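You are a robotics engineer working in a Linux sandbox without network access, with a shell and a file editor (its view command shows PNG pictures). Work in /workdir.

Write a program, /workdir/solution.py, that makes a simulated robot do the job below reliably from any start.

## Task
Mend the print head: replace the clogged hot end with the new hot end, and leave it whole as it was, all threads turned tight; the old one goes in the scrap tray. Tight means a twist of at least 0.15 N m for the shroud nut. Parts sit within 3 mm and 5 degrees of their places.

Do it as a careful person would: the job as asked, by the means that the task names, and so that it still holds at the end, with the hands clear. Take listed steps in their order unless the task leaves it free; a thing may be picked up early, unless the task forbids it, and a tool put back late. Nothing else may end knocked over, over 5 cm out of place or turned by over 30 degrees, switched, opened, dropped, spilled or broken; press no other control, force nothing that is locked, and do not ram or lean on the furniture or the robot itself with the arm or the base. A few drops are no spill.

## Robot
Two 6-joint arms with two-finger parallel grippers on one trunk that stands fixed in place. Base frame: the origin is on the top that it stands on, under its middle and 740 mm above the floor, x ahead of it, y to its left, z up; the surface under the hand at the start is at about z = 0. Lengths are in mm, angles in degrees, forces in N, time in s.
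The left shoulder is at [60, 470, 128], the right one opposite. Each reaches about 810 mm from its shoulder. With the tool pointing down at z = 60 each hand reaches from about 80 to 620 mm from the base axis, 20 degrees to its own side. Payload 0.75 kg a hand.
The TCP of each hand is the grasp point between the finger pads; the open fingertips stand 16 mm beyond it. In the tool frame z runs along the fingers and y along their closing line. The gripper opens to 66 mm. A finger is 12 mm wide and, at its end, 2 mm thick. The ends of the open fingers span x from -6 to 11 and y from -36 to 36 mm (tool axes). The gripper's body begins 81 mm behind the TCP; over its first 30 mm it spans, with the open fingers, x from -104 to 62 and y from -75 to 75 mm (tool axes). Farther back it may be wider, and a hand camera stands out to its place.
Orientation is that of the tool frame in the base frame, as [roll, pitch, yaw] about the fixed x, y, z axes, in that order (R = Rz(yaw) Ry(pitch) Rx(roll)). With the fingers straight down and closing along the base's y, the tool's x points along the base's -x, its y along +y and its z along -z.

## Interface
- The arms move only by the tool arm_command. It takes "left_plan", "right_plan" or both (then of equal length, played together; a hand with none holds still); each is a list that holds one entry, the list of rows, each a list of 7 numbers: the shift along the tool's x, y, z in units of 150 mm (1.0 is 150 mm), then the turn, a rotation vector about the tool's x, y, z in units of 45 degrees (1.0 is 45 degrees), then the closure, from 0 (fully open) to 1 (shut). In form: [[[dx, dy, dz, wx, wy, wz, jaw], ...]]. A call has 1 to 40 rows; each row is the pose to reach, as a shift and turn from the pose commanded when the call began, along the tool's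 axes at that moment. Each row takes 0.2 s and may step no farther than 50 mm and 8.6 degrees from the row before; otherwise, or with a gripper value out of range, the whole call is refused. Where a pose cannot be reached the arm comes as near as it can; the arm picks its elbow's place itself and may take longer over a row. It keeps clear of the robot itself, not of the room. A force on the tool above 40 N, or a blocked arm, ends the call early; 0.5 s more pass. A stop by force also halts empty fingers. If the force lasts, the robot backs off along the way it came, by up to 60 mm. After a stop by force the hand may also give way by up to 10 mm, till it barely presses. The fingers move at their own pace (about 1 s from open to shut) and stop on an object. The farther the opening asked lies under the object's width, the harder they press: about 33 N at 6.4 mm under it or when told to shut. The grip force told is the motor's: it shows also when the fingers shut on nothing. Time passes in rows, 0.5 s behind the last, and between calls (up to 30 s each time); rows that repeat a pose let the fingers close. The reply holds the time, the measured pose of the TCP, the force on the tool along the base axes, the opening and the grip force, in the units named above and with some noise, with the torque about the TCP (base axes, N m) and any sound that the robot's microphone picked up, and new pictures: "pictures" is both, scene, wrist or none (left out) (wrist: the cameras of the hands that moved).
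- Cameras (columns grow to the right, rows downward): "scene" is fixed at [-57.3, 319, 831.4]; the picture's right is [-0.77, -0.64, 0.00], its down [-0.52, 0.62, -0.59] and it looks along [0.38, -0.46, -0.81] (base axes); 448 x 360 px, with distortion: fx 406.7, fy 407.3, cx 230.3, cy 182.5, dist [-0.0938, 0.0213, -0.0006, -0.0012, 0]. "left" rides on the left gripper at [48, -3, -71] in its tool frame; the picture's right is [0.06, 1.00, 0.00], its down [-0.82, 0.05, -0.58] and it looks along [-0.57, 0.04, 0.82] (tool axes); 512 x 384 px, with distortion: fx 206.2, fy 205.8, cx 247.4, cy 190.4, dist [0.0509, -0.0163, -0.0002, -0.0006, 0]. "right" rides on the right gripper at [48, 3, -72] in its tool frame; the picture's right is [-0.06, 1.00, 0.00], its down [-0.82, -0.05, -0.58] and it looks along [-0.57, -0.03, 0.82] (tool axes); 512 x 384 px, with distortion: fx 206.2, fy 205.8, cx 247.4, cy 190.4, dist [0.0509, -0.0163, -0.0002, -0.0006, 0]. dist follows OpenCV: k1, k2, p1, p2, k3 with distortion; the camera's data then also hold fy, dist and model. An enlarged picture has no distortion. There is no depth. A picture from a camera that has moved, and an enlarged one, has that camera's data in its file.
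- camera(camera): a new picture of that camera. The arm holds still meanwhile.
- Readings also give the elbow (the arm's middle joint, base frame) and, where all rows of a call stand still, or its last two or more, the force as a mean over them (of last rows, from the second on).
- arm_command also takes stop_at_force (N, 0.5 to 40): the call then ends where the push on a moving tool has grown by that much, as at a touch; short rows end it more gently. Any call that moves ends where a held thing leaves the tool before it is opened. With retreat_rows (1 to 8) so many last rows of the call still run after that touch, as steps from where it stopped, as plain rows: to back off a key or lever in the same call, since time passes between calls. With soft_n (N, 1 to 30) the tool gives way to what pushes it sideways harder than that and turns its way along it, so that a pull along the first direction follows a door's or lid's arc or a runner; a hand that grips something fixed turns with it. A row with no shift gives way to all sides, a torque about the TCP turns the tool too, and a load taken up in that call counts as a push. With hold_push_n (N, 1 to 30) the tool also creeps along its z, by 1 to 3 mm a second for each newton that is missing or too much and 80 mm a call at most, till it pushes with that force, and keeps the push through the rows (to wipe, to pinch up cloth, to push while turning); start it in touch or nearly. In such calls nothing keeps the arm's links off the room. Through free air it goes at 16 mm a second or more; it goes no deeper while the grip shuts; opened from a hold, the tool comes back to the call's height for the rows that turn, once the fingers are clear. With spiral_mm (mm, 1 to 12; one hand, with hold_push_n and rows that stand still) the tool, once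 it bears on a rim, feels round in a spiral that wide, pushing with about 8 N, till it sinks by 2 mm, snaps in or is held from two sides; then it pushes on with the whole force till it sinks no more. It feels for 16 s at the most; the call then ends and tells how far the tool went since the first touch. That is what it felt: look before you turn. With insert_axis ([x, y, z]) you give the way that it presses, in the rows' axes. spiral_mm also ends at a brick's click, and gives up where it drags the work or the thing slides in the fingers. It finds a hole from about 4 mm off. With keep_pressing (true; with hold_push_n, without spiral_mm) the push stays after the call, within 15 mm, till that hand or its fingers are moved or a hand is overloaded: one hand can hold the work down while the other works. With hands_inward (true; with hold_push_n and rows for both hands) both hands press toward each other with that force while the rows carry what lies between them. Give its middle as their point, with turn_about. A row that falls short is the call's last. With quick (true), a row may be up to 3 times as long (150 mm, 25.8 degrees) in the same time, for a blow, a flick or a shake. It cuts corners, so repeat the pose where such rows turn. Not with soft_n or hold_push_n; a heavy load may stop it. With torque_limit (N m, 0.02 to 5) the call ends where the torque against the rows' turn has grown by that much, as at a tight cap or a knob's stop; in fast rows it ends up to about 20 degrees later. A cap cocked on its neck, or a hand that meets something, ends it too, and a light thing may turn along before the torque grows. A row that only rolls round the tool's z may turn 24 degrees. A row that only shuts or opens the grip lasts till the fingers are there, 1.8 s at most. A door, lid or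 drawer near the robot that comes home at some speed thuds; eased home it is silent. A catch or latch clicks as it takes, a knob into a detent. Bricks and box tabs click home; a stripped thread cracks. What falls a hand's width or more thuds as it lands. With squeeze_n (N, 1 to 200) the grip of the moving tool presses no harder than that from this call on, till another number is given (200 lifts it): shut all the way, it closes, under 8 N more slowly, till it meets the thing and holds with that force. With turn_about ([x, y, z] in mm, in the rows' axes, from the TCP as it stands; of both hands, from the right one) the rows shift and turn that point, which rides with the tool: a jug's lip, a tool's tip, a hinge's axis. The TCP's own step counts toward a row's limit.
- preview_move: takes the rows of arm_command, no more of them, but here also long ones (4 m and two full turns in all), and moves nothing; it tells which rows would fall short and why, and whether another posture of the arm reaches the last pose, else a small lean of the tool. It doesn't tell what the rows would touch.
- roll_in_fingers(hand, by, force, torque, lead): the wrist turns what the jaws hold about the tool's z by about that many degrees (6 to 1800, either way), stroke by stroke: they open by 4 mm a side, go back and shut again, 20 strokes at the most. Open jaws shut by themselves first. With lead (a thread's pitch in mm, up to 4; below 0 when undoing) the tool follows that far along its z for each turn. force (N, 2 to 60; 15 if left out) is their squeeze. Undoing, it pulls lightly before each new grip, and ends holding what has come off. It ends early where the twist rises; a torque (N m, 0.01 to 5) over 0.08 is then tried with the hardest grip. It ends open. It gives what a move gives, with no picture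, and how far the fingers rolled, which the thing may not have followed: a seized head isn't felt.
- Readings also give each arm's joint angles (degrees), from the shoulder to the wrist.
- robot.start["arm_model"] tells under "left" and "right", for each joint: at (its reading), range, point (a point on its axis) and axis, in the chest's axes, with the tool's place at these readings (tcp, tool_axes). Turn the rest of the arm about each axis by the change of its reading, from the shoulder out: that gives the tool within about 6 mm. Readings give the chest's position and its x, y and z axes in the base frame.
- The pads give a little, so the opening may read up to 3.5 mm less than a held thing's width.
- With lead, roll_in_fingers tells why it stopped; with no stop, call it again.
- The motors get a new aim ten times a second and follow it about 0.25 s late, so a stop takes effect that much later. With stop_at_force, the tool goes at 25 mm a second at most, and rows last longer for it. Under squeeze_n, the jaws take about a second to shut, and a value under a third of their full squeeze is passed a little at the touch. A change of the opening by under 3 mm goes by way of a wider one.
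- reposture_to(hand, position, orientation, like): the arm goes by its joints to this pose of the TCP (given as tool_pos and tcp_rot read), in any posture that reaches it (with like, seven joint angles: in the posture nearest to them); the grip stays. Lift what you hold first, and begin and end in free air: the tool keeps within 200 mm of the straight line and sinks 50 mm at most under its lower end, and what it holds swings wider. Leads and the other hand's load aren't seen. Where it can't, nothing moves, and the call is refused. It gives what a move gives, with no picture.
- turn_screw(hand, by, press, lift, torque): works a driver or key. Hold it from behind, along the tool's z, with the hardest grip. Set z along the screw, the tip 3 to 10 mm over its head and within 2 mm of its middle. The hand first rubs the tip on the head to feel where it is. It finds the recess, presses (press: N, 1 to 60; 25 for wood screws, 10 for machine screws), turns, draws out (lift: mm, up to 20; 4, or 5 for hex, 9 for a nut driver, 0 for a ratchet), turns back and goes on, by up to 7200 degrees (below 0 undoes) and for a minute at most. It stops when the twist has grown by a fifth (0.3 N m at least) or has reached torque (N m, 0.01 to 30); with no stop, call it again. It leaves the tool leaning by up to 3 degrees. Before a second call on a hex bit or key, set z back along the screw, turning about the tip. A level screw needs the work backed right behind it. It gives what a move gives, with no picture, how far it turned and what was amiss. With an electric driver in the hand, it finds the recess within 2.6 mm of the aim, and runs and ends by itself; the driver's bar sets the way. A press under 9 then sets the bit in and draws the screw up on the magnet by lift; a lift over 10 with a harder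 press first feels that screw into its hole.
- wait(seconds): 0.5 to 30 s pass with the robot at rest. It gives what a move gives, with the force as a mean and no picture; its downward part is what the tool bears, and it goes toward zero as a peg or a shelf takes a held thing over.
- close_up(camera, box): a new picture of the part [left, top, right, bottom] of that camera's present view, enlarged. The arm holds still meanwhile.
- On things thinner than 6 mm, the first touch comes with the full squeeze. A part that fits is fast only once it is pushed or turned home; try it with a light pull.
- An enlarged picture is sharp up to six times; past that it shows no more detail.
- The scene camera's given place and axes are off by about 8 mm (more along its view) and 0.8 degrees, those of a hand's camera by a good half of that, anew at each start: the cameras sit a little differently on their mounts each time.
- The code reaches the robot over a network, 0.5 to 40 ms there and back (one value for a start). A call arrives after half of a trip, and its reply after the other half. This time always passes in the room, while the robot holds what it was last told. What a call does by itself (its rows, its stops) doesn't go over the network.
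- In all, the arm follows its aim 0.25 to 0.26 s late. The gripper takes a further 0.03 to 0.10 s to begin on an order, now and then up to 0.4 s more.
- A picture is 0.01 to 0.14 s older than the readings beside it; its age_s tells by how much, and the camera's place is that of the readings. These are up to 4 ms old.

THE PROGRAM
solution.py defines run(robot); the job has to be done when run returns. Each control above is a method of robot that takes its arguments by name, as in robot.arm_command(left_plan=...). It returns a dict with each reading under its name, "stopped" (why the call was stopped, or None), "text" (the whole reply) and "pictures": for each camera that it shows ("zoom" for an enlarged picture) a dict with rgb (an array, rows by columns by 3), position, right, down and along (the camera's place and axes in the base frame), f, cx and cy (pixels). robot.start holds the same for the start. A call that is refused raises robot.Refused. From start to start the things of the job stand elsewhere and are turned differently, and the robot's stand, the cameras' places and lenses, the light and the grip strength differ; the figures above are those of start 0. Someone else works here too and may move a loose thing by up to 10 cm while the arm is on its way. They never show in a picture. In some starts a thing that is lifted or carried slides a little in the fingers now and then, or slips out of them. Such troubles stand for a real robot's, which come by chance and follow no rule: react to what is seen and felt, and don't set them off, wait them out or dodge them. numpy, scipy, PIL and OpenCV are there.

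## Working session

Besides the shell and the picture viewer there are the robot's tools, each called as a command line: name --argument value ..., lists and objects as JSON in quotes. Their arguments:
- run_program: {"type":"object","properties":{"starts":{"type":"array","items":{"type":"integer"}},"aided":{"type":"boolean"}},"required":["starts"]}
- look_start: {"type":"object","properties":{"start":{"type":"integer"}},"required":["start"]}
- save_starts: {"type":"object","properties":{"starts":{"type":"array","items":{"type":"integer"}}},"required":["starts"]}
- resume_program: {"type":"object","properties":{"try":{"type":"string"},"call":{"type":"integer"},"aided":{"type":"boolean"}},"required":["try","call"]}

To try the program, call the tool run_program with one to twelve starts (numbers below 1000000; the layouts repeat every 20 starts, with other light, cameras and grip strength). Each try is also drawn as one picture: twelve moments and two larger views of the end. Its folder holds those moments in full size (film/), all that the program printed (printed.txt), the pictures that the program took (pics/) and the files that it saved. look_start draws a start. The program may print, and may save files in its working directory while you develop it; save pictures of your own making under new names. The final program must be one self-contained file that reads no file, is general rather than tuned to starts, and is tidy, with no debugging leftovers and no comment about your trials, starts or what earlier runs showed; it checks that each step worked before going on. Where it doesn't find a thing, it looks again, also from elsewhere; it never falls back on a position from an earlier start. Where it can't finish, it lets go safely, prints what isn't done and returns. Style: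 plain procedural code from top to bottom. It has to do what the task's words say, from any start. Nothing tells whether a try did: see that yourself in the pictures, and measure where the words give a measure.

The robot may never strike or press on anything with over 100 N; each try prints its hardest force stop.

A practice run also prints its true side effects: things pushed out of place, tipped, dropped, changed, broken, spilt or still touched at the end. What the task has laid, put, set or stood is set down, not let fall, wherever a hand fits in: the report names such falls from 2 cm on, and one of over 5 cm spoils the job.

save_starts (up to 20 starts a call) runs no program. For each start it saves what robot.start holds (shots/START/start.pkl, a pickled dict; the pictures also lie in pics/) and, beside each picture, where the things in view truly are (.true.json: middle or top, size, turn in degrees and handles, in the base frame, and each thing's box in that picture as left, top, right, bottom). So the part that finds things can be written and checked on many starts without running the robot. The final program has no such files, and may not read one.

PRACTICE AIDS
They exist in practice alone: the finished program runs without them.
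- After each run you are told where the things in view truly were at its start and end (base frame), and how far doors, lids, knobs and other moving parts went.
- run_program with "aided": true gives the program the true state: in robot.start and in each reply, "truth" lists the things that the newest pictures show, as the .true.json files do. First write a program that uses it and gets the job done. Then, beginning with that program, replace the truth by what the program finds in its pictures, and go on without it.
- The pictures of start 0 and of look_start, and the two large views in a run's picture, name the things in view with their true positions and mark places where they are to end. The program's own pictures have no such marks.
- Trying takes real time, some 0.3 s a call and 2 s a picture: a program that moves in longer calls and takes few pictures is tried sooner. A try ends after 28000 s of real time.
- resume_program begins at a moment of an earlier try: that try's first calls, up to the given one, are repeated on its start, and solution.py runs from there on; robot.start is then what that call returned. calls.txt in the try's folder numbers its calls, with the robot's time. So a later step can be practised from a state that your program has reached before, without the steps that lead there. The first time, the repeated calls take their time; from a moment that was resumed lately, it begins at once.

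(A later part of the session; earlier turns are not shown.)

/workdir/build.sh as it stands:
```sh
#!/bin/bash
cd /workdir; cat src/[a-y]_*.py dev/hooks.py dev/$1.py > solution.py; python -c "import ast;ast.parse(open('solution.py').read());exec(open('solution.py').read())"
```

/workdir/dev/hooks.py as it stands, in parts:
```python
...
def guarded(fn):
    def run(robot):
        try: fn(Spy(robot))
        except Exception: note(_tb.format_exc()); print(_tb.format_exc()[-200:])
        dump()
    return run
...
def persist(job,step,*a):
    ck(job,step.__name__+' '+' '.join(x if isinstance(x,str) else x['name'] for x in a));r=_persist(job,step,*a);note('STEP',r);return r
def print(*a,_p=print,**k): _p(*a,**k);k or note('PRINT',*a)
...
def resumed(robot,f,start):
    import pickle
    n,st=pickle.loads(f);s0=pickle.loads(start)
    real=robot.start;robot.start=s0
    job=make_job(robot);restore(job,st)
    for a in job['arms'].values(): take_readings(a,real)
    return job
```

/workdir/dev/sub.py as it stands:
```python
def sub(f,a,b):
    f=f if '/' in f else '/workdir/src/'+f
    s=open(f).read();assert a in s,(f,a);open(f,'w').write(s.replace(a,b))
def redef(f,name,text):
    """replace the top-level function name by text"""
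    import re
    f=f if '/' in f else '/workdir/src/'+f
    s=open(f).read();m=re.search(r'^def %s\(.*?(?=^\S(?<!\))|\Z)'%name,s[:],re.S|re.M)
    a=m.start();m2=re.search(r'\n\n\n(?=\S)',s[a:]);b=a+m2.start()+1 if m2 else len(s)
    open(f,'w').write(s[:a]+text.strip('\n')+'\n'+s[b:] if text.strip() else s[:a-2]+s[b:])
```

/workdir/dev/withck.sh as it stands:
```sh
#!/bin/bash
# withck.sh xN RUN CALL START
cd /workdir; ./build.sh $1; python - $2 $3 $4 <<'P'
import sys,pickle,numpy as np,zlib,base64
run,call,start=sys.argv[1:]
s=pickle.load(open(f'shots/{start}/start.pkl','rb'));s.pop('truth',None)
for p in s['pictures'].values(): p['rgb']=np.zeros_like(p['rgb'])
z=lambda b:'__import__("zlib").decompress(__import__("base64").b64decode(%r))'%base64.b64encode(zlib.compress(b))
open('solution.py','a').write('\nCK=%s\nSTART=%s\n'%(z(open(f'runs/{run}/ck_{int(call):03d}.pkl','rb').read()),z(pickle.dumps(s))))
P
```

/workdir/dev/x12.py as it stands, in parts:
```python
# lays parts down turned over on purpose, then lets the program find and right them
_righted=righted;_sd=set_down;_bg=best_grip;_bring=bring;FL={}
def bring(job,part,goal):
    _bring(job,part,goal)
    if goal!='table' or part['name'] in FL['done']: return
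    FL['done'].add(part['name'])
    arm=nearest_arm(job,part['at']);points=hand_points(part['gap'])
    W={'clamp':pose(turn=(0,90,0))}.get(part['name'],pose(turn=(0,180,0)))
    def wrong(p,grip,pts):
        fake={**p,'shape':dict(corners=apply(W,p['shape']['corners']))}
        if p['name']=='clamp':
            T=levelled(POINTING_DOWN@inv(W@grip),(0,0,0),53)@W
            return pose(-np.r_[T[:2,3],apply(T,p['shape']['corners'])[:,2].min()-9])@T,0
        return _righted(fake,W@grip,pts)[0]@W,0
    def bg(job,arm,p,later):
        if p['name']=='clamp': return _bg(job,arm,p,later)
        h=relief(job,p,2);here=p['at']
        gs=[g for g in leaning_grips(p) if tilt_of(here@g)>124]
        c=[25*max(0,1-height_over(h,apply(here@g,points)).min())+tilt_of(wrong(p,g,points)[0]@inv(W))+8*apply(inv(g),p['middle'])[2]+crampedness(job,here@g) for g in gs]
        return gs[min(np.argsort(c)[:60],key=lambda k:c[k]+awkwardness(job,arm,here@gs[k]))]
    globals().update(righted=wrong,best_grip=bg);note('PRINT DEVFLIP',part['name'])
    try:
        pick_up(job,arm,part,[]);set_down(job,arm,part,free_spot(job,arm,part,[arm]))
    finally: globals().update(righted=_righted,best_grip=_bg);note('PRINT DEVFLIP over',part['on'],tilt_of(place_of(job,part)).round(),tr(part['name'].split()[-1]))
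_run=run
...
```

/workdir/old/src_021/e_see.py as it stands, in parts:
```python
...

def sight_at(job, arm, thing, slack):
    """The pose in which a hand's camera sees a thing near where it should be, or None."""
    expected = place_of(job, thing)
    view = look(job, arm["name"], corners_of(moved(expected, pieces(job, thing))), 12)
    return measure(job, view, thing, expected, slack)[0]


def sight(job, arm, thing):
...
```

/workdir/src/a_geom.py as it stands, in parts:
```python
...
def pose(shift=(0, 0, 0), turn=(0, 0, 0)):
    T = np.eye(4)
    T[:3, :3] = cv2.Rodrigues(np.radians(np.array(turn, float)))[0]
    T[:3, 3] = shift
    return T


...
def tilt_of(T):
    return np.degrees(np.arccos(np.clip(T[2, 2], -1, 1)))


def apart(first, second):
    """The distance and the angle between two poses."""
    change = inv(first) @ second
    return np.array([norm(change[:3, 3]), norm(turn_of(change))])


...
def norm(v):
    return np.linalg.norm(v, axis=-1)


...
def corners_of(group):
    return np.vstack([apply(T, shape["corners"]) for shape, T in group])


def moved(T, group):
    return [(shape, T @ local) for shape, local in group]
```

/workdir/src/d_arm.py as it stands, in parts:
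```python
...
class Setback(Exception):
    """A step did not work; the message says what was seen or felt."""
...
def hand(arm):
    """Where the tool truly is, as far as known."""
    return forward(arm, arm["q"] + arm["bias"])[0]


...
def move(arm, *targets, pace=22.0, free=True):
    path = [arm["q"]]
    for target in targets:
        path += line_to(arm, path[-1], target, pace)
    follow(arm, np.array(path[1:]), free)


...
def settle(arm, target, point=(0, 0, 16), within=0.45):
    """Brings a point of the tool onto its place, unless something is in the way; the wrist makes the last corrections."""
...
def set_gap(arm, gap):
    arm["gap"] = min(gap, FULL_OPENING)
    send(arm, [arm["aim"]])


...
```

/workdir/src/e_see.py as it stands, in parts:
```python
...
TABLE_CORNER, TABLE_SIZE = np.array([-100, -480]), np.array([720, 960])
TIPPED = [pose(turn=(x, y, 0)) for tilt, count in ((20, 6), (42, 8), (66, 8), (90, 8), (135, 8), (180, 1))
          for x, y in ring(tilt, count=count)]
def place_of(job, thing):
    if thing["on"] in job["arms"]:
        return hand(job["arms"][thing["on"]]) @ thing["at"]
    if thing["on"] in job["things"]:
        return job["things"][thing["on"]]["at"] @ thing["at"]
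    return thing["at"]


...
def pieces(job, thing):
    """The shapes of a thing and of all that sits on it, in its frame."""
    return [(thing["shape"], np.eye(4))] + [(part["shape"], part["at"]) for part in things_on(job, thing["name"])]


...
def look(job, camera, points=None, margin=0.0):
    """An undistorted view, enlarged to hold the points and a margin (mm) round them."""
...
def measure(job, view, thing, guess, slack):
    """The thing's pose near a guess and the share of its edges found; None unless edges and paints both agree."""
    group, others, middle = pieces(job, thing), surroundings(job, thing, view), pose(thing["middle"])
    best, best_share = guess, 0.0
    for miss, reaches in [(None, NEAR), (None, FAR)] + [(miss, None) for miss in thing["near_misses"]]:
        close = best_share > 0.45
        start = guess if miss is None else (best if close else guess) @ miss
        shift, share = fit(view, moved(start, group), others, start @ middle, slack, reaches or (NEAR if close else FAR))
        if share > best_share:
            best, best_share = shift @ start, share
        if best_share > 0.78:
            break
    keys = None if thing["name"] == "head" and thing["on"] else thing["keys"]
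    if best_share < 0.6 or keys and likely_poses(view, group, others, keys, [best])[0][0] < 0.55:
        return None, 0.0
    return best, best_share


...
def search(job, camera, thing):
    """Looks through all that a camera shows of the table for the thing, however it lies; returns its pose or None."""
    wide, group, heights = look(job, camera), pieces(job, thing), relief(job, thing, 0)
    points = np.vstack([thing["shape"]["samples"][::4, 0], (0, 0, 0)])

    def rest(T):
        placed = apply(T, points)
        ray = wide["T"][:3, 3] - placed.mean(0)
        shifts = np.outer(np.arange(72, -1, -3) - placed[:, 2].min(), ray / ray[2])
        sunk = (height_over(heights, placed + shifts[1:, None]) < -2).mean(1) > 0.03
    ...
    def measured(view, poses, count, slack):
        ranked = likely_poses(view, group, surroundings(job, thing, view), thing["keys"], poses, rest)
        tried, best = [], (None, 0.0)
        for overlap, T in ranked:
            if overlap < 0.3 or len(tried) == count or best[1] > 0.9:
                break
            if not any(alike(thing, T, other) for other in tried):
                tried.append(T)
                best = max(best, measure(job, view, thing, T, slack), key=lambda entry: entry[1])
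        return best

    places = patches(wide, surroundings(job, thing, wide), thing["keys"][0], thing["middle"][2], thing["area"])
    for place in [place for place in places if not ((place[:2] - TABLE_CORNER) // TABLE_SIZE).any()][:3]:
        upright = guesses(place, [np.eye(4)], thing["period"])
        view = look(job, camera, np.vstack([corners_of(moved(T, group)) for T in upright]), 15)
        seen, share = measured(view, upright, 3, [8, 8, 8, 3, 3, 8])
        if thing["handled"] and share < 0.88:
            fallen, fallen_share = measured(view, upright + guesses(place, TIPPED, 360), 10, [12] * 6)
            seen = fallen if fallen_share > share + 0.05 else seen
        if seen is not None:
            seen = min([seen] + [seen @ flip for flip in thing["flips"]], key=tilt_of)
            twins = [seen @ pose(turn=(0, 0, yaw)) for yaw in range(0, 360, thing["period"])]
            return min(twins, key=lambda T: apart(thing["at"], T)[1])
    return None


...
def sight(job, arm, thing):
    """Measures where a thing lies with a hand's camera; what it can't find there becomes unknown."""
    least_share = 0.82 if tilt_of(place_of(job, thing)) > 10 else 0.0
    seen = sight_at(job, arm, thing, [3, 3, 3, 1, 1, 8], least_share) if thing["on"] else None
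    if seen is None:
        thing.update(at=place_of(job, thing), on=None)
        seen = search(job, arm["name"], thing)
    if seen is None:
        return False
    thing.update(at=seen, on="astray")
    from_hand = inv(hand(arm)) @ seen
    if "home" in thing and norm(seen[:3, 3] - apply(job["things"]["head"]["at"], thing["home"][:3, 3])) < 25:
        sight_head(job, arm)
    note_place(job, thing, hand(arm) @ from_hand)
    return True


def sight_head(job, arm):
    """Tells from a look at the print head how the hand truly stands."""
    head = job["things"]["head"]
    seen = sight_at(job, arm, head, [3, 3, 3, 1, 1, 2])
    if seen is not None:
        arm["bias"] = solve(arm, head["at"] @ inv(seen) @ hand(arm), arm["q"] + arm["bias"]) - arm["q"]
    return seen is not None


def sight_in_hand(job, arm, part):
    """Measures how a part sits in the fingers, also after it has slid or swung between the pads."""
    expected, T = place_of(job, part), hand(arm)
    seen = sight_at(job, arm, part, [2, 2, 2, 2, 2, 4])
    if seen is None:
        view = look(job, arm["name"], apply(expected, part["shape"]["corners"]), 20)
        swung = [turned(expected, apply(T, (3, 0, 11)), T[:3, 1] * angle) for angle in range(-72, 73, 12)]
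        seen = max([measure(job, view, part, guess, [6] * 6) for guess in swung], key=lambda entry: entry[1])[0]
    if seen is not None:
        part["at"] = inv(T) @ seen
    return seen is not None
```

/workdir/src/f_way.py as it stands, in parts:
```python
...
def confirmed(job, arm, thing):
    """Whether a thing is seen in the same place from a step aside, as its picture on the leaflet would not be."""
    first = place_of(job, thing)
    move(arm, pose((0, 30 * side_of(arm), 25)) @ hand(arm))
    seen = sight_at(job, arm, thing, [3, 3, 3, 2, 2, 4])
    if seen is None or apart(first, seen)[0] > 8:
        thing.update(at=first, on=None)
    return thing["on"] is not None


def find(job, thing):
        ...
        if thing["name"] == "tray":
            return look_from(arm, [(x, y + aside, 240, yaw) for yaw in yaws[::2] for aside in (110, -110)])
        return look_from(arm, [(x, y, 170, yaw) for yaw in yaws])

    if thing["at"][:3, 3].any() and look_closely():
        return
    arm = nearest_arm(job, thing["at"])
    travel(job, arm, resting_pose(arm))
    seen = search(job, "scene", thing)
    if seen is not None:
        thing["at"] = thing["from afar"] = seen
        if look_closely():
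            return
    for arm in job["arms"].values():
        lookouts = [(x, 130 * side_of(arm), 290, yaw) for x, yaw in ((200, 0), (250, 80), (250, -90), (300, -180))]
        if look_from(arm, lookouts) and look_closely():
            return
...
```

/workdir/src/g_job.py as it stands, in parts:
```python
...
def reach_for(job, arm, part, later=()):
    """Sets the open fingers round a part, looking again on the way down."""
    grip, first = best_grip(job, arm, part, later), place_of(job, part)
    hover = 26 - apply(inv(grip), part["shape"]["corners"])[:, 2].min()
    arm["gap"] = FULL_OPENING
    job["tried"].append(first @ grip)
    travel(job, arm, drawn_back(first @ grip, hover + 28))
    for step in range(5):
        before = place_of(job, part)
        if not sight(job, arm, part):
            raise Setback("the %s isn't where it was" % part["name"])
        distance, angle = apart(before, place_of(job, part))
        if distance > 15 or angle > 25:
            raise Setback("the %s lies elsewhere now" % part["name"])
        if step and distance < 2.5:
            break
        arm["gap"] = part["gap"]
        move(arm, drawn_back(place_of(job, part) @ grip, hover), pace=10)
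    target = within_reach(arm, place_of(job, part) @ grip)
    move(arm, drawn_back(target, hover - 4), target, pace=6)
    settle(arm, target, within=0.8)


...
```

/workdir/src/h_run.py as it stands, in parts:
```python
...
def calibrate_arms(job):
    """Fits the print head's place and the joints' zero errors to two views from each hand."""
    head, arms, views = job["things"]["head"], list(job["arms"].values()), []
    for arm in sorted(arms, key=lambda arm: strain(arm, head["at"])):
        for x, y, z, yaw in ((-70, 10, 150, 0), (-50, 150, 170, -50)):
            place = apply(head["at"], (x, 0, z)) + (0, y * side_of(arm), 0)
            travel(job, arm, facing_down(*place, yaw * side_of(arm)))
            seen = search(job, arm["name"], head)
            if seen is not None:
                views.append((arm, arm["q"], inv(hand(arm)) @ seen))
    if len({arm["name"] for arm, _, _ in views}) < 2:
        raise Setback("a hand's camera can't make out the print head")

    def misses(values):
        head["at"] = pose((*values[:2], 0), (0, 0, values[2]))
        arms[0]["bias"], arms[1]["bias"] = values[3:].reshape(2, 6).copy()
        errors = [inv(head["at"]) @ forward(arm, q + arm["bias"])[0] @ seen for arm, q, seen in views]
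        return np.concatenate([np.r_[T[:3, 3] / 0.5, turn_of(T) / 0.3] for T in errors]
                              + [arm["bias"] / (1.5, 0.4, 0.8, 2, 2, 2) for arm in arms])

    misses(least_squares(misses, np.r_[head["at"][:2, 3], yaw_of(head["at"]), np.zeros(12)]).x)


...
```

View /workdir/dev/m1.png

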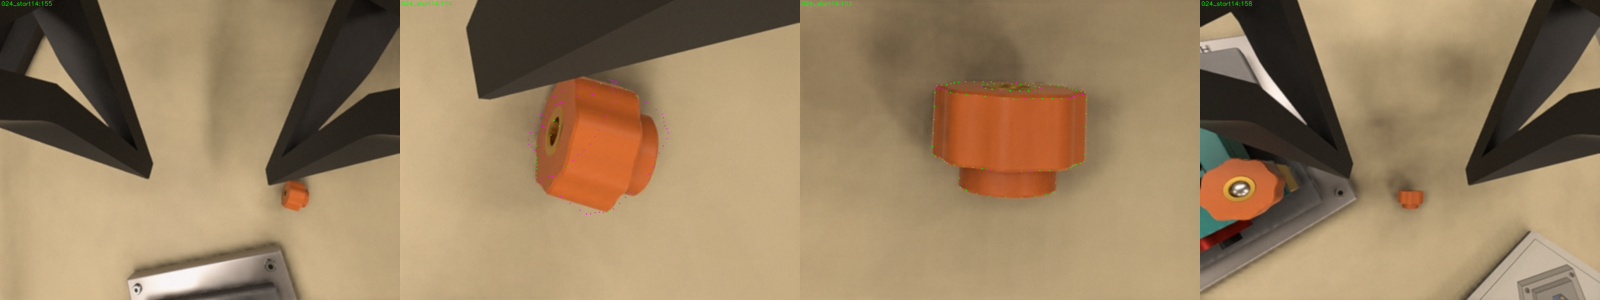

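```bash
cd /workdir/dev; python - <<'E'
from sub import *
redef('e_see.py','sight_at','''
def sight_at(job, arm, thing, slack):
    """Measures a thing near where it should be with a hand's camera."""
    expected = place_of(job, thing)
    view = look(job, arm["name"], corners_of(moved(expected, pieces(job, thing))), 12)
    return measure(job, view, thing, expected, slack)
''')
sub('e_see.py','''    least_share = 0.82 if tilt_of(place_of(job, thing)) > 10 else 0.0
    seen = sight_at(job, arm, thing, [3, 3, 3, 1, 1, 8], least_share) if thing["on"] else None
    if seen is None:
        thing.update(at=place_of(job, thing), on=None)
        seen = search(job, arm["name"], thing)
''','''    seen, share = sight_at(job, arm, thing, [3, 3, 3, 1, 1, 8]) if thing["on"] else UNSEEN
    if seen is None or share < 0.8 and thing["on"] != "head":
        thing.update(at=place_of(job, thing), on=None)
        seen, share = best_of((seen, share), search(job, arm["name"], thing))
''')
sub('e_see.py','seen = sight_at(job, arm, head, [3, 3, 3, 1, 1, 2])','seen, _ = sight_at(job, arm, head, [3, 3, 3, 1, 1, 2])')
sub('e_see.py','seen = sight_at(job, arm, part, [2, 2, 2, 2, 2, 4])','seen, _ = sight_at(job, arm, part, [2, 2, 2, 2, 2, 4])')
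sub('e_see.py','seen = max([measure(job, view, part, guess, [6] * 6) for guess in swung], key=lambda entry: entry[1])[0]','seen, _ = best_of(*[measure(job, view, part, guess, [6] * 6) for guess in swung])')
sub('e_see.py','best = max(best, measure(job, view, thing, T, slack), key=lambda entry: entry[1])','best = best_of(best, measure(job, view, thing, T, slack))')
sub('e_see.py','tried, best = [], (None, 0.0)','tried, best = [], UNSEEN')
sub('e_see.py','''            return min(twins, key=lambda T: apart(thing["at"], T)[1])
    return None
''','''            return min(twins, key=lambda T: apart(thing["at"], T)[1]), share
    return UNSEEN
''')
sub('e_see.py','''            seen = fallen if fallen_share > share + 0.05 else seen
''','''            seen, share = best_of((seen, share), (fallen, fallen_share - 0.05))
''')
sub('e_see.py','"""Looks through all that a camera shows of the table for the thing, however it lies; returns its pose or None."""','"""Looks through all that a camera shows of the table for the thing, however it lies, and measures it."""')
sub('e_see.py','''        return None, 0.0
    return best, best_share
''','''        return UNSEEN
    return best, best_share


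def best_of(*measured):
    return max(measured, key=lambda entry: entry[1])
''')
sub('e_see.py','''        if share > best_share:
            best, best_share''','''        if thing["handled"] and view["fingers"]:  # a wrong side up often fits, but only sunk into the table
            share -= 0.03 * max(0, -5 - corners_of(moved(shift @ start, group))[:, 2].min())
        if share > best_share:
            best, best_share''')
sub('e_see.py','None unless edges and paints both agree','UNSEEN unless edges and paints agree')
sub('e_see.py','''TIPPED = [''','''UNSEEN = (None, 0.0)
TIPPED = [''')
sub('f_way.py','seen = sight_at(job, arm, thing, [3, 3, 3, 2, 2, 4])','seen, _ = sight_at(job, arm, thing, [3, 3, 3, 2, 2, 4])')
sub('f_way.py','seen = search(job, "scene", thing)','seen, _ = search(job, "scene", thing)')
sub('h_run.py','seen = search(job, arm["name"], head)','seen, _ = search(job, arm["name"], head)')
sub('g_job.py','''        if distance > 15 or angle > 25:
''','''        if distance > 15 or angle > 25 or tilt_of(place_of(job, part) @ inv(first)) > 9:
''')
sub('g_job.py','''    settle(arm, target, within=0.8)
''','''    if apart(hand(arm), target)[0] < 10:
        settle(arm, target, within=0.8)
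    if apart(hand(arm), target)[0] > 5:
        raise Setback("something is in the fingers' way to the %s" % part["name"])
''')
sub('/workdir/dev/x12.py','''    globals().update(righted=wrong,best_grip=bg)''','''    def lg(job,arm,p):
        if p['name']=='clamp':
            p.update(at=place_of(job,p),on='astray');set_gap(arm,26);move(arm, pose(-24 * hand(arm)[:3, 2] * (1, 1, 0)) @ hand(arm), pace=4, free=False)
        _lg(job,arm,p)
    globals().update(righted=wrong,best_grip=bg,let_go=lg)''')
sub('/workdir/dev/x12.py','righted=_righted,best_grip=_bg','righted=_righted,best_grip=_bg,let_go=_lg')
sub('/workdir/dev/x12.py','_bring=bring;','_bring=bring;_lg=let_go;')
sub('/workdir/dev/x12.py','.min()-9]','.min()-3]')
E
cd ..; grep -h " settle " runs/020_*/notes.txt | python -c "
import sys,re,numpy as np
E=np.array([[float(x) for x in re.search(r'err \[(.*?)\]',l)[1].split()] for l in sys.stdin]);print(len(E),np.percentile(np.linalg.norm(E,axis=1),[50,99,100]))"; grep -h " move " runs/020_*/notes.txt | grep -v " F\[" | python -c "
import sys,re,numpy as np
E=np.array([[float(x) for x in re.search(r'err \[(.*?)\]',l)[1].split()] for l in sys.stdin]);print(len(E),np.percentile(np.linalg.norm(E,axis=1),[50,90,99,100]))"
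./build.sh x12; cd dev; (timeout 400 python mock.py 0 > /tmp/m0.txt 2>&1 &  timeout 400 python mock.py 5 > /tmp/m5.txt 2>&1; wait); tail -n 5 /tmp/m0.txt /tmp/m5.txt
```

```text
1286 [1.02469508 2.5970167  3.57491259]
==> /tmp/m0.txt <==
Setback: the clamp lies elsewhere now.
The print head is mended.
mock 0 t 1077 calls 445 {'left nut': 0.0, 'right nut': 0.0, 'shroud': 0.0, 'fan': 0.0, 'clamp': 0.0, 'clogged hot end': 281.6, 'new hot end': 0.0} in tray [-0.16  0.15  3.9 ] {'left nut': 0, 'right nut': 0}

==> /tmp/m5.txt <==
Setback: the clamp lies elsewhere now.
The print head is mended.
mock 5 t 1066 calls 439 {'left nut': 0.0, 'right nut': 0.0, 'shroud': 0.0, 'fan': 0.0, 'clamp': 0.0, 'clogged hot end': 271.9, 'new hot end': 0.0} in tray [-0.12 -0.02  3.9 ] {'left nut': 0, 'right nut': 0}Traceback (most recent call last):
  File "<string>", line 3, in <module>
    E=np.array([[float(x) for x in re.search(r'err \[(.*?)\]',l)[1].split()] for l in sys.stdin]);print(len(E),np.percentile(np.linalg.norm(E,axis=1),[50,90,99,100]))
                                   ~~~~~~~~~~~~~~~~~~~~~~~~~~~~~^^^
TypeError: 'NoneType' object is not subscriptable
```

run_program --starts '[0,9,2,11]' --aided true

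```text
start 0: the program ran to its end; ended at 1448 s after 726 calls; force stops 0; side effects: none; picture: runs/025_start0/film.png
truly, at the start (base frame, mm): new hot end middle [399.0, -24.0, 11.0], turned 178.0 degrees; neck clamp middle [307.0, 60.0, 43.0], turned -90.0 degrees; cooling fan middle [279.0, 60.0, 46.0], turned -90.0 degrees; fan shroud middle [282.0, 60.0, 46.0], turned -90.0 degrees; shroud nut middle [307.0, 89.0, 62.0], turned -90.0 degrees; shroud nut middle [307.0, 31.0, 62.0], turned -90.0 degrees; clogged hot end middle [275.0, 60.0, 29.0], turned -90.0 degrees; scrap top [252.0, -220.0, 4.0], turned -117.0 degrees; scrap tray middle [252.0, -220.0, 12.0], turned -117.0 degrees; leaflet middle [566.0, 5.0, 133.0], turned -94.0 degrees
truly, at the end (base frame, mm): new hot end middle [275.0, 60.0, 29.0], turned -90.0 degrees; neck clamp middle [307.0, 60.0, 43.0], turned -90.0 degrees; cooling fan middle [279.0, 60.0, 46.0], turned -90.0 degrees; fan shroud middle [282.0, 59.0, 46.0], turned -90.0 degrees; shroud nut middle [307.0, 89.0, 62.0], turned -172.0 degrees; shroud nut middle [307.0, 31.0, 62.0], turned 166.0 degrees; clogged hot end middle [249.0, -218.0, 15.0], turned -117.0 degrees; scrap top [253.0, -220.0, 4.0], turned -117.0 degrees; scrap tray middle [253.0, -220.0, 12.0], turned -117.0 degrees
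Setback: something is in the fingers' way to the shroud.
Setback: the left nut lies elsewhere now.
Setback: the left nut lies elsewhere now.
Setback: the left nut lies elsewhere now.
Setback: stopped in row 1 (left hand): the held thing left the tool; the commanded pose is now the measured one.
The print head is mended.

start 9: the program ran to its end; ended at 1335 s after 707 calls; force stops 0; side effects: none; picture: runs/025_start9/film.png
truly, at the start (base frame, mm): new hot end middle [294.0, -63.0, 11.0], turned 96.0 degrees; neck clamp middle [307.0, 60.0, 43.0], turned -90.0 degrees; cooling fan middle [279.0, 60.0, 46.0], turned -90.0 degrees; fan shroud middle [282.0, 60.0, 46.0], turned -90.0 degrees; shroud nut middle [307.0, 89.0, 62.0], turned -90.0 degrees; shroud nut middle [307.0, 31.0, 62.0], turned -90.0 degrees; clogged hot end middle [275.0, 60.0, 29.0], turned -90.0 degrees; scrap top [226.0, -215.0, 4.0], turned -116.0 degrees; scrap tray middle [226.0, -215.0, 12.0], turned -116.0 degrees; leaflet middle [581.0, -48.0, 133.0], turned -91.0 degrees
truly, at the end (base frame, mm): new hot end middle [275.0, 60.0, 29.0], turned -90.0 degrees; neck clamp middle [307.0, 60.0, 43.0], turned -90.0 degrees; cooling fan middle [279.0, 60.0, 46.0], turned -90.0 degrees; fan shroud middle [282.0, 59.0, 46.0], turned -90.0 degrees; shroud nut middle [307.0, 89.0, 62.0], turned -114.0 degrees; shroud nut middle [307.0, 31.0, 62.0], turned 109.0 degrees; clogged hot end middle [224.0, -211.0, 15.0], turned -115.0 degrees; scrap top [227.0, -214.0, 4.0], turned -116.0 degrees; scrap tray middle [227.0, -214.0, 12.0], turned -116.0 degrees
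Setback: something is in the fingers' way to the shroud.
The print head is mended.

start 2: the program ran to its end; ended at 1447 s after 752 calls; force stops 0; side effects: none; picture: runs/025_start2/film.png
truly, at the start (base frame, mm): new hot end middle [384.0, -121.0, 11.0], turned 152.0 degrees; neck clamp middle [307.0, 60.0, 43.0], turned -90.0 degrees; cooling fan middle [279.0, 60.0, 46.0], turned -90.0 degrees; fan shroud middle [282.0, 60.0, 46.0], turned -90.0 degrees; shroud nut middle [307.0, 89.0, 62.0], turned -90.0 degrees; shroud nut middle [307.0, 31.0, 62.0], turned -90.0 degrees; clogged hot end middle [275.0, 60.0, 29.0], turned -90.0 degrees; scrap top [205.0, -148.0, 4.0], turned -115.0 degrees; scrap tray middle [205.0, -148.0, 12.0], turned -115.0 degrees; leaflet middle [537.0, 81.0, 133.0], turned -91.0 degrees
truly, at the end (base frame, mm): new hot end middle [275.0, 60.0, 29.0], turned -90.0 degrees; neck clamp middle [307.0, 60.0, 43.0], turned -90.0 degrees; cooling fan middle [279.0, 60.0, 46.0], turned -90.0 degrees; fan shroud middle [283.0, 60.0, 46.0], turned -90.0 degrees; shroud nut middle [307.0, 89.0, 62.0], turned -12.0 degrees; shroud nut middle [307.0, 31.0, 62.0], turned -140.0 degrees; clogged hot end middle [201.0, -146.0, 15.0], turned -115.0 degrees; scrap top [205.0, -147.0, 4.0], turned -115.0 degrees; scrap tray middle [205.0, -147.0, 12.0], turned -115.0 degrees; leaflet middle [537.0, 81.0, 133.0], turned -91.0 degrees
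Setback: something lies under the left nut.
Setback: something is in the fingers' way to the shroud.
Setback: something is in the fingers' way to the right nut.
The print head is mended.

start 11: the program ran to its end; ended at 1436 s after 731 calls; force stops 0; side effects: none; picture: runs/025_start11/film.png
truly, at the start (base frame, mm): new hot end middle [381.0, -15.0, 11.0], turned -19.0 degrees; neck clamp middle [307.0, 60.0, 43.0], turned -90.0 degrees; cooling fan middle [279.0, 60.0, 46.0], turned -90.0 degrees; fan shroud middle [282.0, 60.0, 46.0], turned -90.0 degrees; shroud nut middle [307.0, 89.0, 62.0], turned -90.0 degrees; shroud nut middle [307.0, 31.0, 62.0], turned -90.0 degrees; clogged hot end middle [275.0, 60.0, 29.0], turned -90.0 degrees; scrap top [356.0, -286.0, 4.0], turned -103.0 degrees; leaflet middle [527.0, 73.0, 133.0], turned -92.0 degrees; scrap tray middle [356.0, -286.0, 12.0], turned -103.0 degrees
truly, at the end (base frame, mm): new hot end middle [275.0, 60.0, 29.0], turned -90.0 degrees; neck clamp middle [307.0, 60.0, 43.0], turned -90.0 degrees; cooling fan middle [279.0, 60.0, 46.0], turned -90.0 degrees; fan shroud middle [283.0, 60.0, 46.0], turned -90.0 degrees; shroud nut middle [307.0, 89.0, 62.0], turned -5.0 degrees; shroud nut middle [307.0, 31.0, 62.0], turned 65.0 degrees; clogged hot end middle [352.0, -284.0, 15.0], turned -102.0 degrees; scrap top [357.0, -285.0, 4.0], turned -103.0 degrees; scrap tray middle [357.0, -285.0, 12.0], turned -103.0 degrees; leaflet middle [527.0, 73.0, 133.0], turned -92.0 degrees
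Setback: the right nut lies elsewhere now.
The print head is mended.
```

```bash
cd /workdir; cp -r src old/src_025; for s in 0 9 2 11; do echo == $s; grep "=== .* \(clamp\|shroud\)\|SOUND" runs/025_start$s/notes.txt | grep -v "pick_up" | cut -c1-125; done; grep -h " move " runs/020_*/notes.txt | grep -v " F\[\|!!" | python -c "
import sys,re,numpy as np
E=np.array([[float(x) for x in re.search(r'err \[(.*?)\]',l)[1].split()] for l in sys.stdin]);print(len(E),np.percentile(np.linalg.norm(E,axis=1),[50,90,99,100]))"
```

```text
== 0
[175 387s] set_down === left shroud on table [130.3 119.4   0.3] [-0.  -0.  -0.6]
[233 490s] set_down === left clamp on table [310.2 254.4   0.4] [-0.   0.  -1.3]
[251 516s] set_down === left clamp on astray [292.4 270.2   7.5] [ 34.3 -84.5  35.3]
[355 718s] set_down === left clamp on astray [207.7 144.7  39. ] [  41.4 -102.3 -101. ]
[375 757s] set_down === left clamp on table [148.1 225.5   3. ] [-0.  -0.  88.8]
[406 811s] mount === left clamp on head [-0.6  0.3 -0.2] [0.2 0.1 0.2]
[475 933s] mount === left shroud on head [ 0.3 -0.8 -0.1] [ 0.  -1.   0.3]
== 9
[185 381s] set_down === left shroud on table [131.4 119.   -0.1] [ 0.   0.  -0.3]
[243 479s] set_down === left clamp on table [309.8 254.3   0.2] [ 0. -0. -1.]
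[261 505s] set_down === left clamp on astray [291.3 268.1   7.4] [ 33.9 -84.4  35.2]
[365 700s] set_down === left clamp on astray [174.2 190.8  37.9] [  0.2 127.5 126.9]
[386 750s] set_down === left clamp on table [149.2 222.6   1.2] [-0.  -0.  90.5]
[416 804s] mount === left clamp on head [ 0.4 -0.2 -1.3] [-0.8 -0.2 -0.4]
[485 914s] mount === left shroud on head [ 0.4 -0.8 -0.1] [-0.  -1.   0.6]
== 2
[187 402s] set_down === left shroud on table [130.8 117.9  -0.9] [-0.  -0.   1.3]
[242 497s] set_down === left clamp on table [295.5 253.3   1.4] [-0.   0.   1.3]
[261 525s] set_down === left clamp on astray [263.1 266.7   9.7] [ 35.  -84.4  36.6]
[376 734s] set_down === left clamp on astray [251.9 176.    7.9] [ 32.6  86.7 -31.7]
[396 780s] set_down === left clamp on astray [263.4 251.8  38.6] [-44.2  97.7 -98.8]
[413 815s] set_down === left clamp on table [118.  210.8   0.4] [  0.    0.  -87.2]
[439 865s] mount === left clamp on head [-0.1 -0.3 -0. ] [ 0.1  0.4 -0.2]
[523 994s] mount === left shroud on head [ 0.6 -0.3 -0.2] [ 0.1 -1.2  0.1]
== 11
[177 379s] set_down === left shroud on table [309.4 193.6  -0.2] [-0.  -0.  -0.5]
[196 411s] set_down === left shroud on table [226.1 168.    1.1] [-0.   0.  47.9]
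[245 498s] set_down === left clamp on table [147.   88.3   0.2] [ 0.  -0.  -0.8]
[267 533s] set_down === left clamp on astray [127.9 120.2   8.4] [-127.1    0.5  126.1]
[378 754s] set_down === left clamp on astray [161.3 114.5   8.2] [-127.3    2.7  125.2]
[396 803s] set_down === left clamp on astray [123.6 111.6   7.5] [ 102.4   40.  -102.6]
[414 846s] set_down === left clamp on astray [158.1  83.6  37.8] [-70.4 -67.8  67.7]
[429 878s] set_down === left clamp on table [115.8 133.5   0.2] [ 0.   0.  43.1]
[455 926s] mount === left clamp on head [ 0.1 -0.7 -0.3] [ 0.1  0.2 -0. ]
[529 1050s] mount === left shroud on head [ 0.8 -0.4  0.1] [-0.  -1.1  0.1]
1757 [1.7691806  3.66223585 6.06364191 8.08455317]
```

```bash
cd /workdir; cat > dev/x14.py <<'E'
def run(robot):
    job=resumed(robot,CK,START);job['things']['shroud']['on']=None
    print(persist(job,bring,job['things']['shroud'],'head'))
run=guarded(run)
E
ls runs/024_start0/ck*  runs/024_start9/ck* | tr '\n' ' '; grep CHECK runs/024_start9/notes.txt | tail -2; dev/withck.sh x14 024_start0 442 0
```

```text
runs/024_start0/ck_000.pkl runs/024_start0/ck_043.pkl runs/024_start0/ck_105.pkl runs/024_start0/ck_163.pkl runs/024_start0/ck_197.pkl runs/024_start0/ck_229.pkl runs/024_start0/ck_264.pkl runs/024_start0/ck_302.pkl runs/024_start0/ck_357.pkl runs/024_start0/ck_393.pkl runs/024_start0/ck_442.pkl runs/024_start0/ck_593.pkl runs/024_start9/ck_000.pkl runs/024_start9/ck_041.pkl runs/024_start9/ck_104.pkl runs/024_start9/ck_159.pkl runs/024_start9/ck_195.pkl runs/024_start9/ck_235.pkl runs/024_start9/ck_273.pkl runs/024_start9/ck_320.pkl runs/024_start9/ck_375.pkl runs/024_start9/ck_407.pkl runs/024_start9/ck_464.pkl runs/024_start9/ck_753.pkl [464 912s] CHECKPOINT bring shroud head
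[753 1652s] CHECKPOINT withdraw 
```

resume_program --try "024_start0" --call 442 --aided true

```text
start 0: the program ran to its end; ended at 1072 s after 62 calls; force stops 0; side effects: none; picture: runs/026_start0/film.png
truly, at the start (base frame, mm): new hot end middle [399.0, -24.0, 11.0], turned 178.0 degrees; neck clamp middle [307.0, 60.0, 43.0], turned -90.0 degrees; cooling fan middle [279.0, 60.0, 46.0], turned -90.0 degrees; fan shroud middle [282.0, 60.0, 46.0], turned -90.0 degrees; shroud nut middle [307.0, 89.0, 62.0], turned -90.0 degrees; shroud nut middle [307.0, 31.0, 62.0], turned -90.0 degrees; clogged hot end middle [275.0, 60.0, 29.0], turned -90.0 degrees; scrap top [252.0, -220.0, 4.0], turned -117.0 degrees; scrap tray middle [252.0, -220.0, 12.0], turned -117.0 degrees; leaflet middle [566.0, 5.0, 133.0], turned -94.0 degrees
truly, at the end (base frame, mm): new hot end middle [275.0, 60.0, 29.0], turned -90.0 degrees; neck clamp middle [307.0, 60.0, 43.0], turned -90.0 degrees; cooling fan middle [279.0, 60.0, 46.0], turned -90.0 degrees; fan shroud middle [283.0, 60.0, 46.0], turned -90.0 degrees; shroud nut middle [172.0, 147.0, 11.0], turned -73.0 degrees; shroud nut middle [294.0, 172.0, 11.0], turned 163.0 degrees; clogged hot end middle [250.0, -217.0, 15.0], turned -117.0 degrees; scrap top [253.0, -220.0, 4.0], turned -117.0 degrees; scrap tray middle [253.0, -220.0, 12.0], turned -117.0 degrees; leaflet middle [566.0, 5.0, 133.0], turned -94.0 degrees
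True
```

```bash
cd /workdir; ./build.sh x11
```

```text
(no output)
```

run_program --starts '[1,4,6,8,10,12,13,17]' --aided true

```text
start 1: the program ran to its end; ended at 1265 s after 661 calls; force stops 0; side effects: none; picture: runs/027_start1/film.png
truly, at the start (base frame, mm): new hot end middle [262.0, -40.0, 11.0], turned -129.0 degrees; neck clamp middle [307.0, 60.0, 43.0], turned -90.0 degrees; cooling fan middle [279.0, 60.0, 46.0], turned -90.0 degrees; fan shroud middle [282.0, 60.0, 46.0], turned -90.0 degrees; shroud nut middle [307.0, 89.0, 62.0], turned -90.0 degrees; shroud nut middle [307.0, 31.0, 62.0], turned -90.0 degrees; clogged hot end middle [275.0, 60.0, 29.0], turned -90.0 degrees; scrap top [183.0, -189.0, 4.0], turned 40.0 degrees; leaflet middle [532.0, 133.0, 133.0], turned -84.0 degrees; scrap tray middle [183.0, -189.0, 12.0], turned 40.0 degrees
truly, at the end (base frame, mm): new hot end middle [275.0, 60.0, 29.0], turned -91.0 degrees; neck clamp middle [307.0, 60.0, 43.0], turned -90.0 degrees; cooling fan middle [279.0, 60.0, 46.0], turned -90.0 degrees; fan shroud middle [283.0, 60.0, 46.0], turned -90.0 degrees; shroud nut middle [307.0, 89.0, 62.0], turned -10.0 degrees; shroud nut middle [307.0, 31.0, 62.0], turned -15.0 degrees; clogged hot end middle [183.0, -189.0, 15.0], turned -140.0 degrees; scrap top [183.0, -189.0, 4.0], turned 40.0 degrees; scrap tray middle [183.0, -189.0, 12.0], turned 40.0 degrees; leaflet middle [532.0, 133.0, 133.0], turned -84.0 degrees
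Setback: the right nut has slipped.
Setback: the fan has slipped.
Setback: the clamp has slipped.
Setback: the clogged hot end has slipped.
Setback: the clamp has slipped.
The print head is mended.

start 4: the program ran to its end; ended at 1253 s after 659 calls; force stops 0; side effects: none; picture: runs/027_start4/film.png
truly, at the start (base frame, mm): new hot end middle [388.0, 203.0, 11.0], turned -59.0 degrees; neck clamp middle [357.0, 60.0, 43.0], turned -90.0 degrees; cooling fan middle [329.0, 60.0, 46.0], turned -90.0 degrees; fan shroud middle [332.0, 60.0, 46.0], turned -90.0 degrees; shroud nut middle [357.0, 89.0, 62.0], turned -90.0 degrees; shroud nut middle [357.0, 31.0, 62.0], turned -90.0 degrees; clogged hot end middle [325.0, 60.0, 29.0], turned -90.0 degrees; scrap top [341.0, -176.0, 4.0], turned -107.0 degrees; scrap tray middle [341.0, -176.0, 12.0], turned -107.0 degrees; leaflet middle [608.0, -16.0, 133.0], turned -90.0 degrees
truly, at the end (base frame, mm): new hot end middle [325.0, 60.0, 29.0], turned -89.0 degrees; neck clamp middle [357.0, 60.0, 43.0], turned -90.0 degrees; cooling fan middle [329.0, 60.0, 46.0], turned -90.0 degrees; fan shroud middle [333.0, 60.0, 46.0], turned -90.0 degrees; shroud nut middle [357.0, 89.0, 62.0], turned 145.0 degrees; shroud nut middle [357.0, 31.0, 62.0], turned 79.0 degrees; clogged hot end middle [338.0, -173.0, 15.0], turned -107.0 degrees; scrap top [341.0, -176.0, 4.0], turned -107.0 degrees; scrap tray middle [341.0, -176.0, 12.0], turned -107.0 degrees
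Setback: the shroud has slipped.
Setback: the fan has slipped.
Setback: the fan lies elsewhere now.
Setback: the fan has slipped.
Setback: the clogged hot end has slipped.
Setback: the shroud has slipped.
Setback: the shroud has slipped.
The print head is mended.

start 6: the program ran to its end; ended at 1468 s after 737 calls; force stops 1, the hardest at 50 N; side effects: none; picture: runs/027_start6/film.png
truly, at the start (base frame, mm): new hot end middle [329.0, -60.0, 11.0], turned -54.0 degrees; neck clamp middle [257.0, 60.0, 43.0], turned -90.0 degrees; cooling fan middle [229.0, 60.0, 46.0], turned -90.0 degrees; fan shroud middle [232.0, 60.0, 46.0], turned -90.0 degrees; shroud nut middle [257.0, 89.0, 62.0], turned -90.0 degrees; shroud nut middle [257.0, 31.0, 62.0], turned -90.0 degrees; clogged hot end middle [225.0, 60.0, 29.0], turned -90.0 degrees; scrap top [278.0, -233.0, 4.0], turned 153.0 degrees; leaflet middle [511.0, 24.0, 133.0], turned -89.0 degrees; scrap tray middle [278.0, -233.0, 12.0], turned 153.0 degrees
truly, at the end (base frame, mm): new hot end middle [225.0, 60.0, 29.0], turned -90.0 degrees; neck clamp middle [257.0, 60.0, 43.0], turned -90.0 degrees; cooling fan middle [229.0, 60.0, 46.0], turned 0.0 degrees; fan shroud middle [233.0, 60.0, 46.0], turned -90.0 degrees; shroud nut middle [257.0, 89.0, 62.0], turned 84.0 degrees; shroud nut middle [257.0, 31.0, 62.0], turned 173.0 degrees; clogged hot end middle [281.0, -227.0, 15.0], turned 153.0 degrees; scrap top [279.0, -232.0, 4.0], turned 153.0 degrees; scrap tray middle [279.0, -232.0, 12.0], turned 153.0 degrees
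Setback: the fan has slipped.
Setback: the fan lies elsewhere now.
Setback: the clamp has slipped.
Setback: stopped in row 10 (left hand): the held thing left the tool; the commanded pose is now the measured one.
Setback: the clogged hot end has slipped.
Setback: the clogged hot end has slipped.
Setback: the clogged hot end has slipped.
Setback: the clamp has slipped.
Setback: the fan lies elsewhere now.
Setback: the left arm fell short.
Setback: the left arm fell short.
Setback: stopped in row 10 (left hand): the force on the tool passed its limit at 50 N (the readings are from after the stop); the commanded pose is now the measured one.
The print head is mended.

start 8: the program ran to its end; ended at 1520 s after 736 calls; force stops 0; side effects: none; picture: runs/027_start8/film.png
truly, at the start (base frame, mm): new hot end middle [279.0, -74.0, 11.0], turned -66.0 degrees; neck clamp middle [307.0, 60.0, 43.0], turned -90.0 degrees; cooling fan middle [279.0, 60.0, 46.0], turned -90.0 degrees; fan shroud middle [282.0, 60.0, 46.0], turned -90.0 degrees; shroud nut middle [307.0, 89.0, 62.0], turned -90.0 degrees; shroud nut middle [307.0, 31.0, 62.0], turned -90.0 degrees; clogged hot end middle [275.0, 60.0, 29.0], turned -90.0 degrees; scrap top [324.0, -219.0, 4.0], turned -91.0 degrees; leaflet middle [544.0, 155.0, 133.0], turned -95.0 degrees; scrap tray middle [324.0, -219.0, 12.0], turned -91.0 degrees
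truly, at the end (base frame, mm): new hot end middle [275.0, 60.0, 29.0], turned -90.0 degrees; cooling fan middle [279.0, 60.0, 46.0], turned -90.0 degrees; fan shroud middle [283.0, 60.0, 46.0], turned -90.0 degrees; shroud nut middle [307.0, 89.0, 62.0], turned 38.0 degrees; shroud nut middle [307.0, 31.0, 62.0], turned 175.0 degrees; clogged hot end middle [320.0, -218.0, 15.0], turned -170.0 degrees; scrap top [325.0, -218.0, 4.0], turned -91.0 degrees; scrap tray middle [325.0, -218.0, 12.0], turned -91.0 degrees; leaflet middle [544.0, 155.0, 133.0], turned -95.0 degrees
Setback: the right nut has slipped.
Setback: the right nut lies elsewhere now.
Setback: the right nut has slipped.
Setback: the left nut has slipped.
Setback: the fan has slipped.
Setback: the clogged hot end has slipped.
Setback: the shroud lies elsewhere now.
Setback: the shroud doesn't go in.
Setback: the left nut has slipped.
The print head is mended.

start 10: the program ran to its end; ended at 1304 s after 676 calls; force stops 0; side effects: none; picture: runs/027_start10/film.png
truly, at the start (base frame, mm): new hot end middle [419.0, 156.0, 11.0], turned -5.0 degrees; neck clamp middle [307.0, 60.0, 43.0], turned -90.0 degrees; cooling fan middle [279.0, 60.0, 46.0], turned -90.0 degrees; fan shroud middle [282.0, 60.0, 46.0], turned -90.0 degrees; shroud nut middle [307.0, 89.0, 62.0], turned -90.0 degrees; shroud nut middle [307.0, 31.0, 62.0], turned -90.0 degrees; clogged hot end middle [275.0, 60.0, 29.0], turned -90.0 degrees; scrap top [317.0, -275.0, 4.0], turned -127.0 degrees; scrap tray middle [317.0, -275.0, 12.0], turned -127.0 degrees; leaflet middle [584.0, 1.0, 133.0], turned -91.0 degrees
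truly, at the end (base frame, mm): new hot end middle [275.0, 60.0, 29.0], turned -90.0 degrees; neck clamp middle [307.0, 60.0, 43.0], turned -90.0 degrees; cooling fan middle [279.0, 60.0, 46.0], turned -180.0 degrees; fan shroud middle [283.0, 60.0, 46.0], turned -90.0 degrees; shroud nut middle [307.0, 89.0, 62.0], turned 20.0 degrees; shroud nut middle [307.0, 31.0, 62.0], turned 77.0 degrees; clogged hot end middle [313.0, -270.0, 15.0], turned -127.0 degrees; scrap top [318.0, -274.0, 4.0], turned -127.0 degrees; scrap tray middle [318.0, -274.0, 12.0], turned -127.0 degrees
Setback: the left nut has slipped.
Setback: the fan has slipped.
Setback: the new hot end lies elsewhere now.
Setback: the new hot end has slipped.
Setback: the new hot end has slipped.
Setback: the fan has slipped.
Setback: the shroud has slipped.
The print head is mended.

start 12: the program ran to its end; ended at 1542 s after 730 calls; force stops 0; side effects: none; picture: runs/027_start12/film.png
truly, at the start (base frame, mm): new hot end middle [289.0, -122.0, 11.0], turned 87.0 degrees; neck clamp middle [357.0, 10.0, 43.0], turned -90.0 degrees; cooling fan middle [329.0, 10.0, 46.0], turned -90.0 degrees; fan shroud middle [332.0, 10.0, 46.0], turned -90.0 degrees; shroud nut middle [357.0, 39.0, 62.0], turned -90.0 degrees; shroud nut middle [357.0, -19.0, 62.0], turned -90.0 degrees; clogged hot end middle [325.0, 10.0, 29.0], turned -90.0 degrees; scrap top [352.0, -297.0, 4.0], turned -91.0 degrees; scrap tray middle [352.0, -297.0, 12.0], turned -91.0 degrees; leaflet middle [576.0, 39.0, 133.0], turned -101.0 degrees
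truly, at the end (base frame, mm): new hot end middle [325.0, 11.0, 29.0], turned -90.0 degrees; neck clamp middle [357.0, 10.0, 43.0], turned 90.0 degrees; cooling fan middle [329.0, 10.0, 46.0], turned -90.0 degrees; fan shroud middle [333.0, 10.0, 46.0], turned -90.0 degrees; shroud nut middle [357.0, 39.0, 62.0], turned 105.0 degrees; shroud nut middle [357.0, -19.0, 62.0], turned -107.0 degrees; clogged hot end middle [347.0, -295.0, 15.0], turned -92.0 degrees; scrap top [353.0, -296.0, 4.0], turned -91.0 degrees; scrap tray middle [353.0, -296.0, 12.0], turned -91.0 degrees
Setback: the clamp has slipped.
Setback: the clamp lies elsewhere now.
Setback: the clamp has slipped.
Setback: the clamp lies elsewhere now.
Setback: the left arm fell short.
Setback: the left arm fell short.
Setback: the clamp has slipped.
Setback: the shroud has slipped.
Setback: the shroud has slipped.
The print head is mended.

start 13: the program ran to its end; ended at 1519 s after 697 calls; force stops 0; side effects: none; picture: runs/027_start13/film.png
truly, at the start (base frame, mm): new hot end middle [332.0, -68.0, 11.0], turned -119.0 degrees; neck clamp middle [257.0, 60.0, 43.0], turned -90.0 degrees; cooling fan middle [229.0, 60.0, 46.0], turned -90.0 degrees; fan shroud middle [232.0, 60.0, 46.0], turned -90.0 degrees; shroud nut middle [257.0, 89.0, 62.0], turned -90.0 degrees; shroud nut middle [257.0, 31.0, 62.0], turned -90.0 degrees; clogged hot end middle [225.0, 60.0, 29.0], turned -90.0 degrees; scrap top [307.0, -206.0, 4.0], turned -79.0 degrees; scrap tray middle [307.0, -206.0, 12.0], turned -79.0 degrees; leaflet middle [512.0, 46.0, 133.0], turned -91.0 degrees
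truly, at the end (base frame, mm): new hot end middle [225.0, 60.0, 29.0], turned -169.0 degrees; cooling fan middle [229.0, 60.0, 46.0], turned -90.0 degrees; fan shroud middle [233.0, 60.0, 46.0], turned -90.0 degrees; shroud nut middle [257.0, 89.0, 62.0], turned 43.0 degrees; shroud nut middle [257.0, 31.0, 62.0], turned -106.0 degrees; clogged hot end middle [304.0, -204.0, 15.0], turned -157.0 degrees; scrap top [308.0, -205.0, 4.0], turned -79.0 degrees; scrap tray middle [308.0, -205.0, 12.0], turned -79.0 degrees
Setback: the right nut has slipped.
Setback: the right nut has slipped.
Setback: the clamp has slipped.
Setback: the clogged hot end has slipped.
Setback: the clogged hot end has slipped.
Setback: the new hot end has slipped.
The print head is mended.

start 17: the program ran to its end; ended at 1408 s after 693 calls; force stops 0; side effects: none; picture: runs/027_start17/film.png
truly, at the start (base frame, mm): new hot end middle [433.0, 62.0, 11.0], turned 157.0 degrees; neck clamp middle [357.0, 60.0, 43.0], turned -90.0 degrees; cooling fan middle [329.0, 60.0, 46.0], turned -90.0 degrees; fan shroud middle [332.0, 60.0, 46.0], turned -90.0 degrees; shroud nut middle [357.0, 89.0, 62.0], turned -90.0 degrees; shroud nut middle [357.0, 31.0, 62.0], turned -90.0 degrees; clogged hot end middle [325.0, 60.0, 29.0], turned -90.0 degrees; scrap top [155.0, -101.0, 4.0], turned -142.0 degrees; leaflet middle [577.0, 139.0, 133.0], turned -89.0 degrees; scrap tray middle [155.0, -101.0, 12.0], turned -142.0 degrees
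truly, at the end (base frame, mm): new hot end middle [325.0, 60.0, 29.0], turned -169.0 degrees; neck clamp middle [357.0, 60.0, 43.0], turned -90.0 degrees; cooling fan middle [329.0, 60.0, 46.0], turned -90.0 degrees; fan shroud middle [332.0, 59.0, 46.0], turned -90.0 degrees; shroud nut middle [357.0, 89.0, 62.0], turned -93.0 degrees; shroud nut middle [357.0, 31.0, 62.0], turned 124.0 degrees; clogged hot end middle [156.0, -104.0, 15.0], turned -142.0 degrees; scrap top [155.0, -100.0, 4.0], turned -142.0 degrees; scrap tray middle [155.0, -100.0, 12.0], turned -142.0 degrees; leaflet middle [577.0, 139.0, 133.0], turned -89.0 degrees
Setback: the left nut has slipped.
Setback: the left nut has slipped.
Setback: the left nut lies elsewhere now.
Setback: the left nut has slipped.
Setback: the shroud has slipped.
Setback: the shroud has slipped.
Setback: the shroud has slipped.
Setback: stopped in row 30 (left hand): the held thing left the tool; the commanded pose is now the measured one.
The print head is mended.
```

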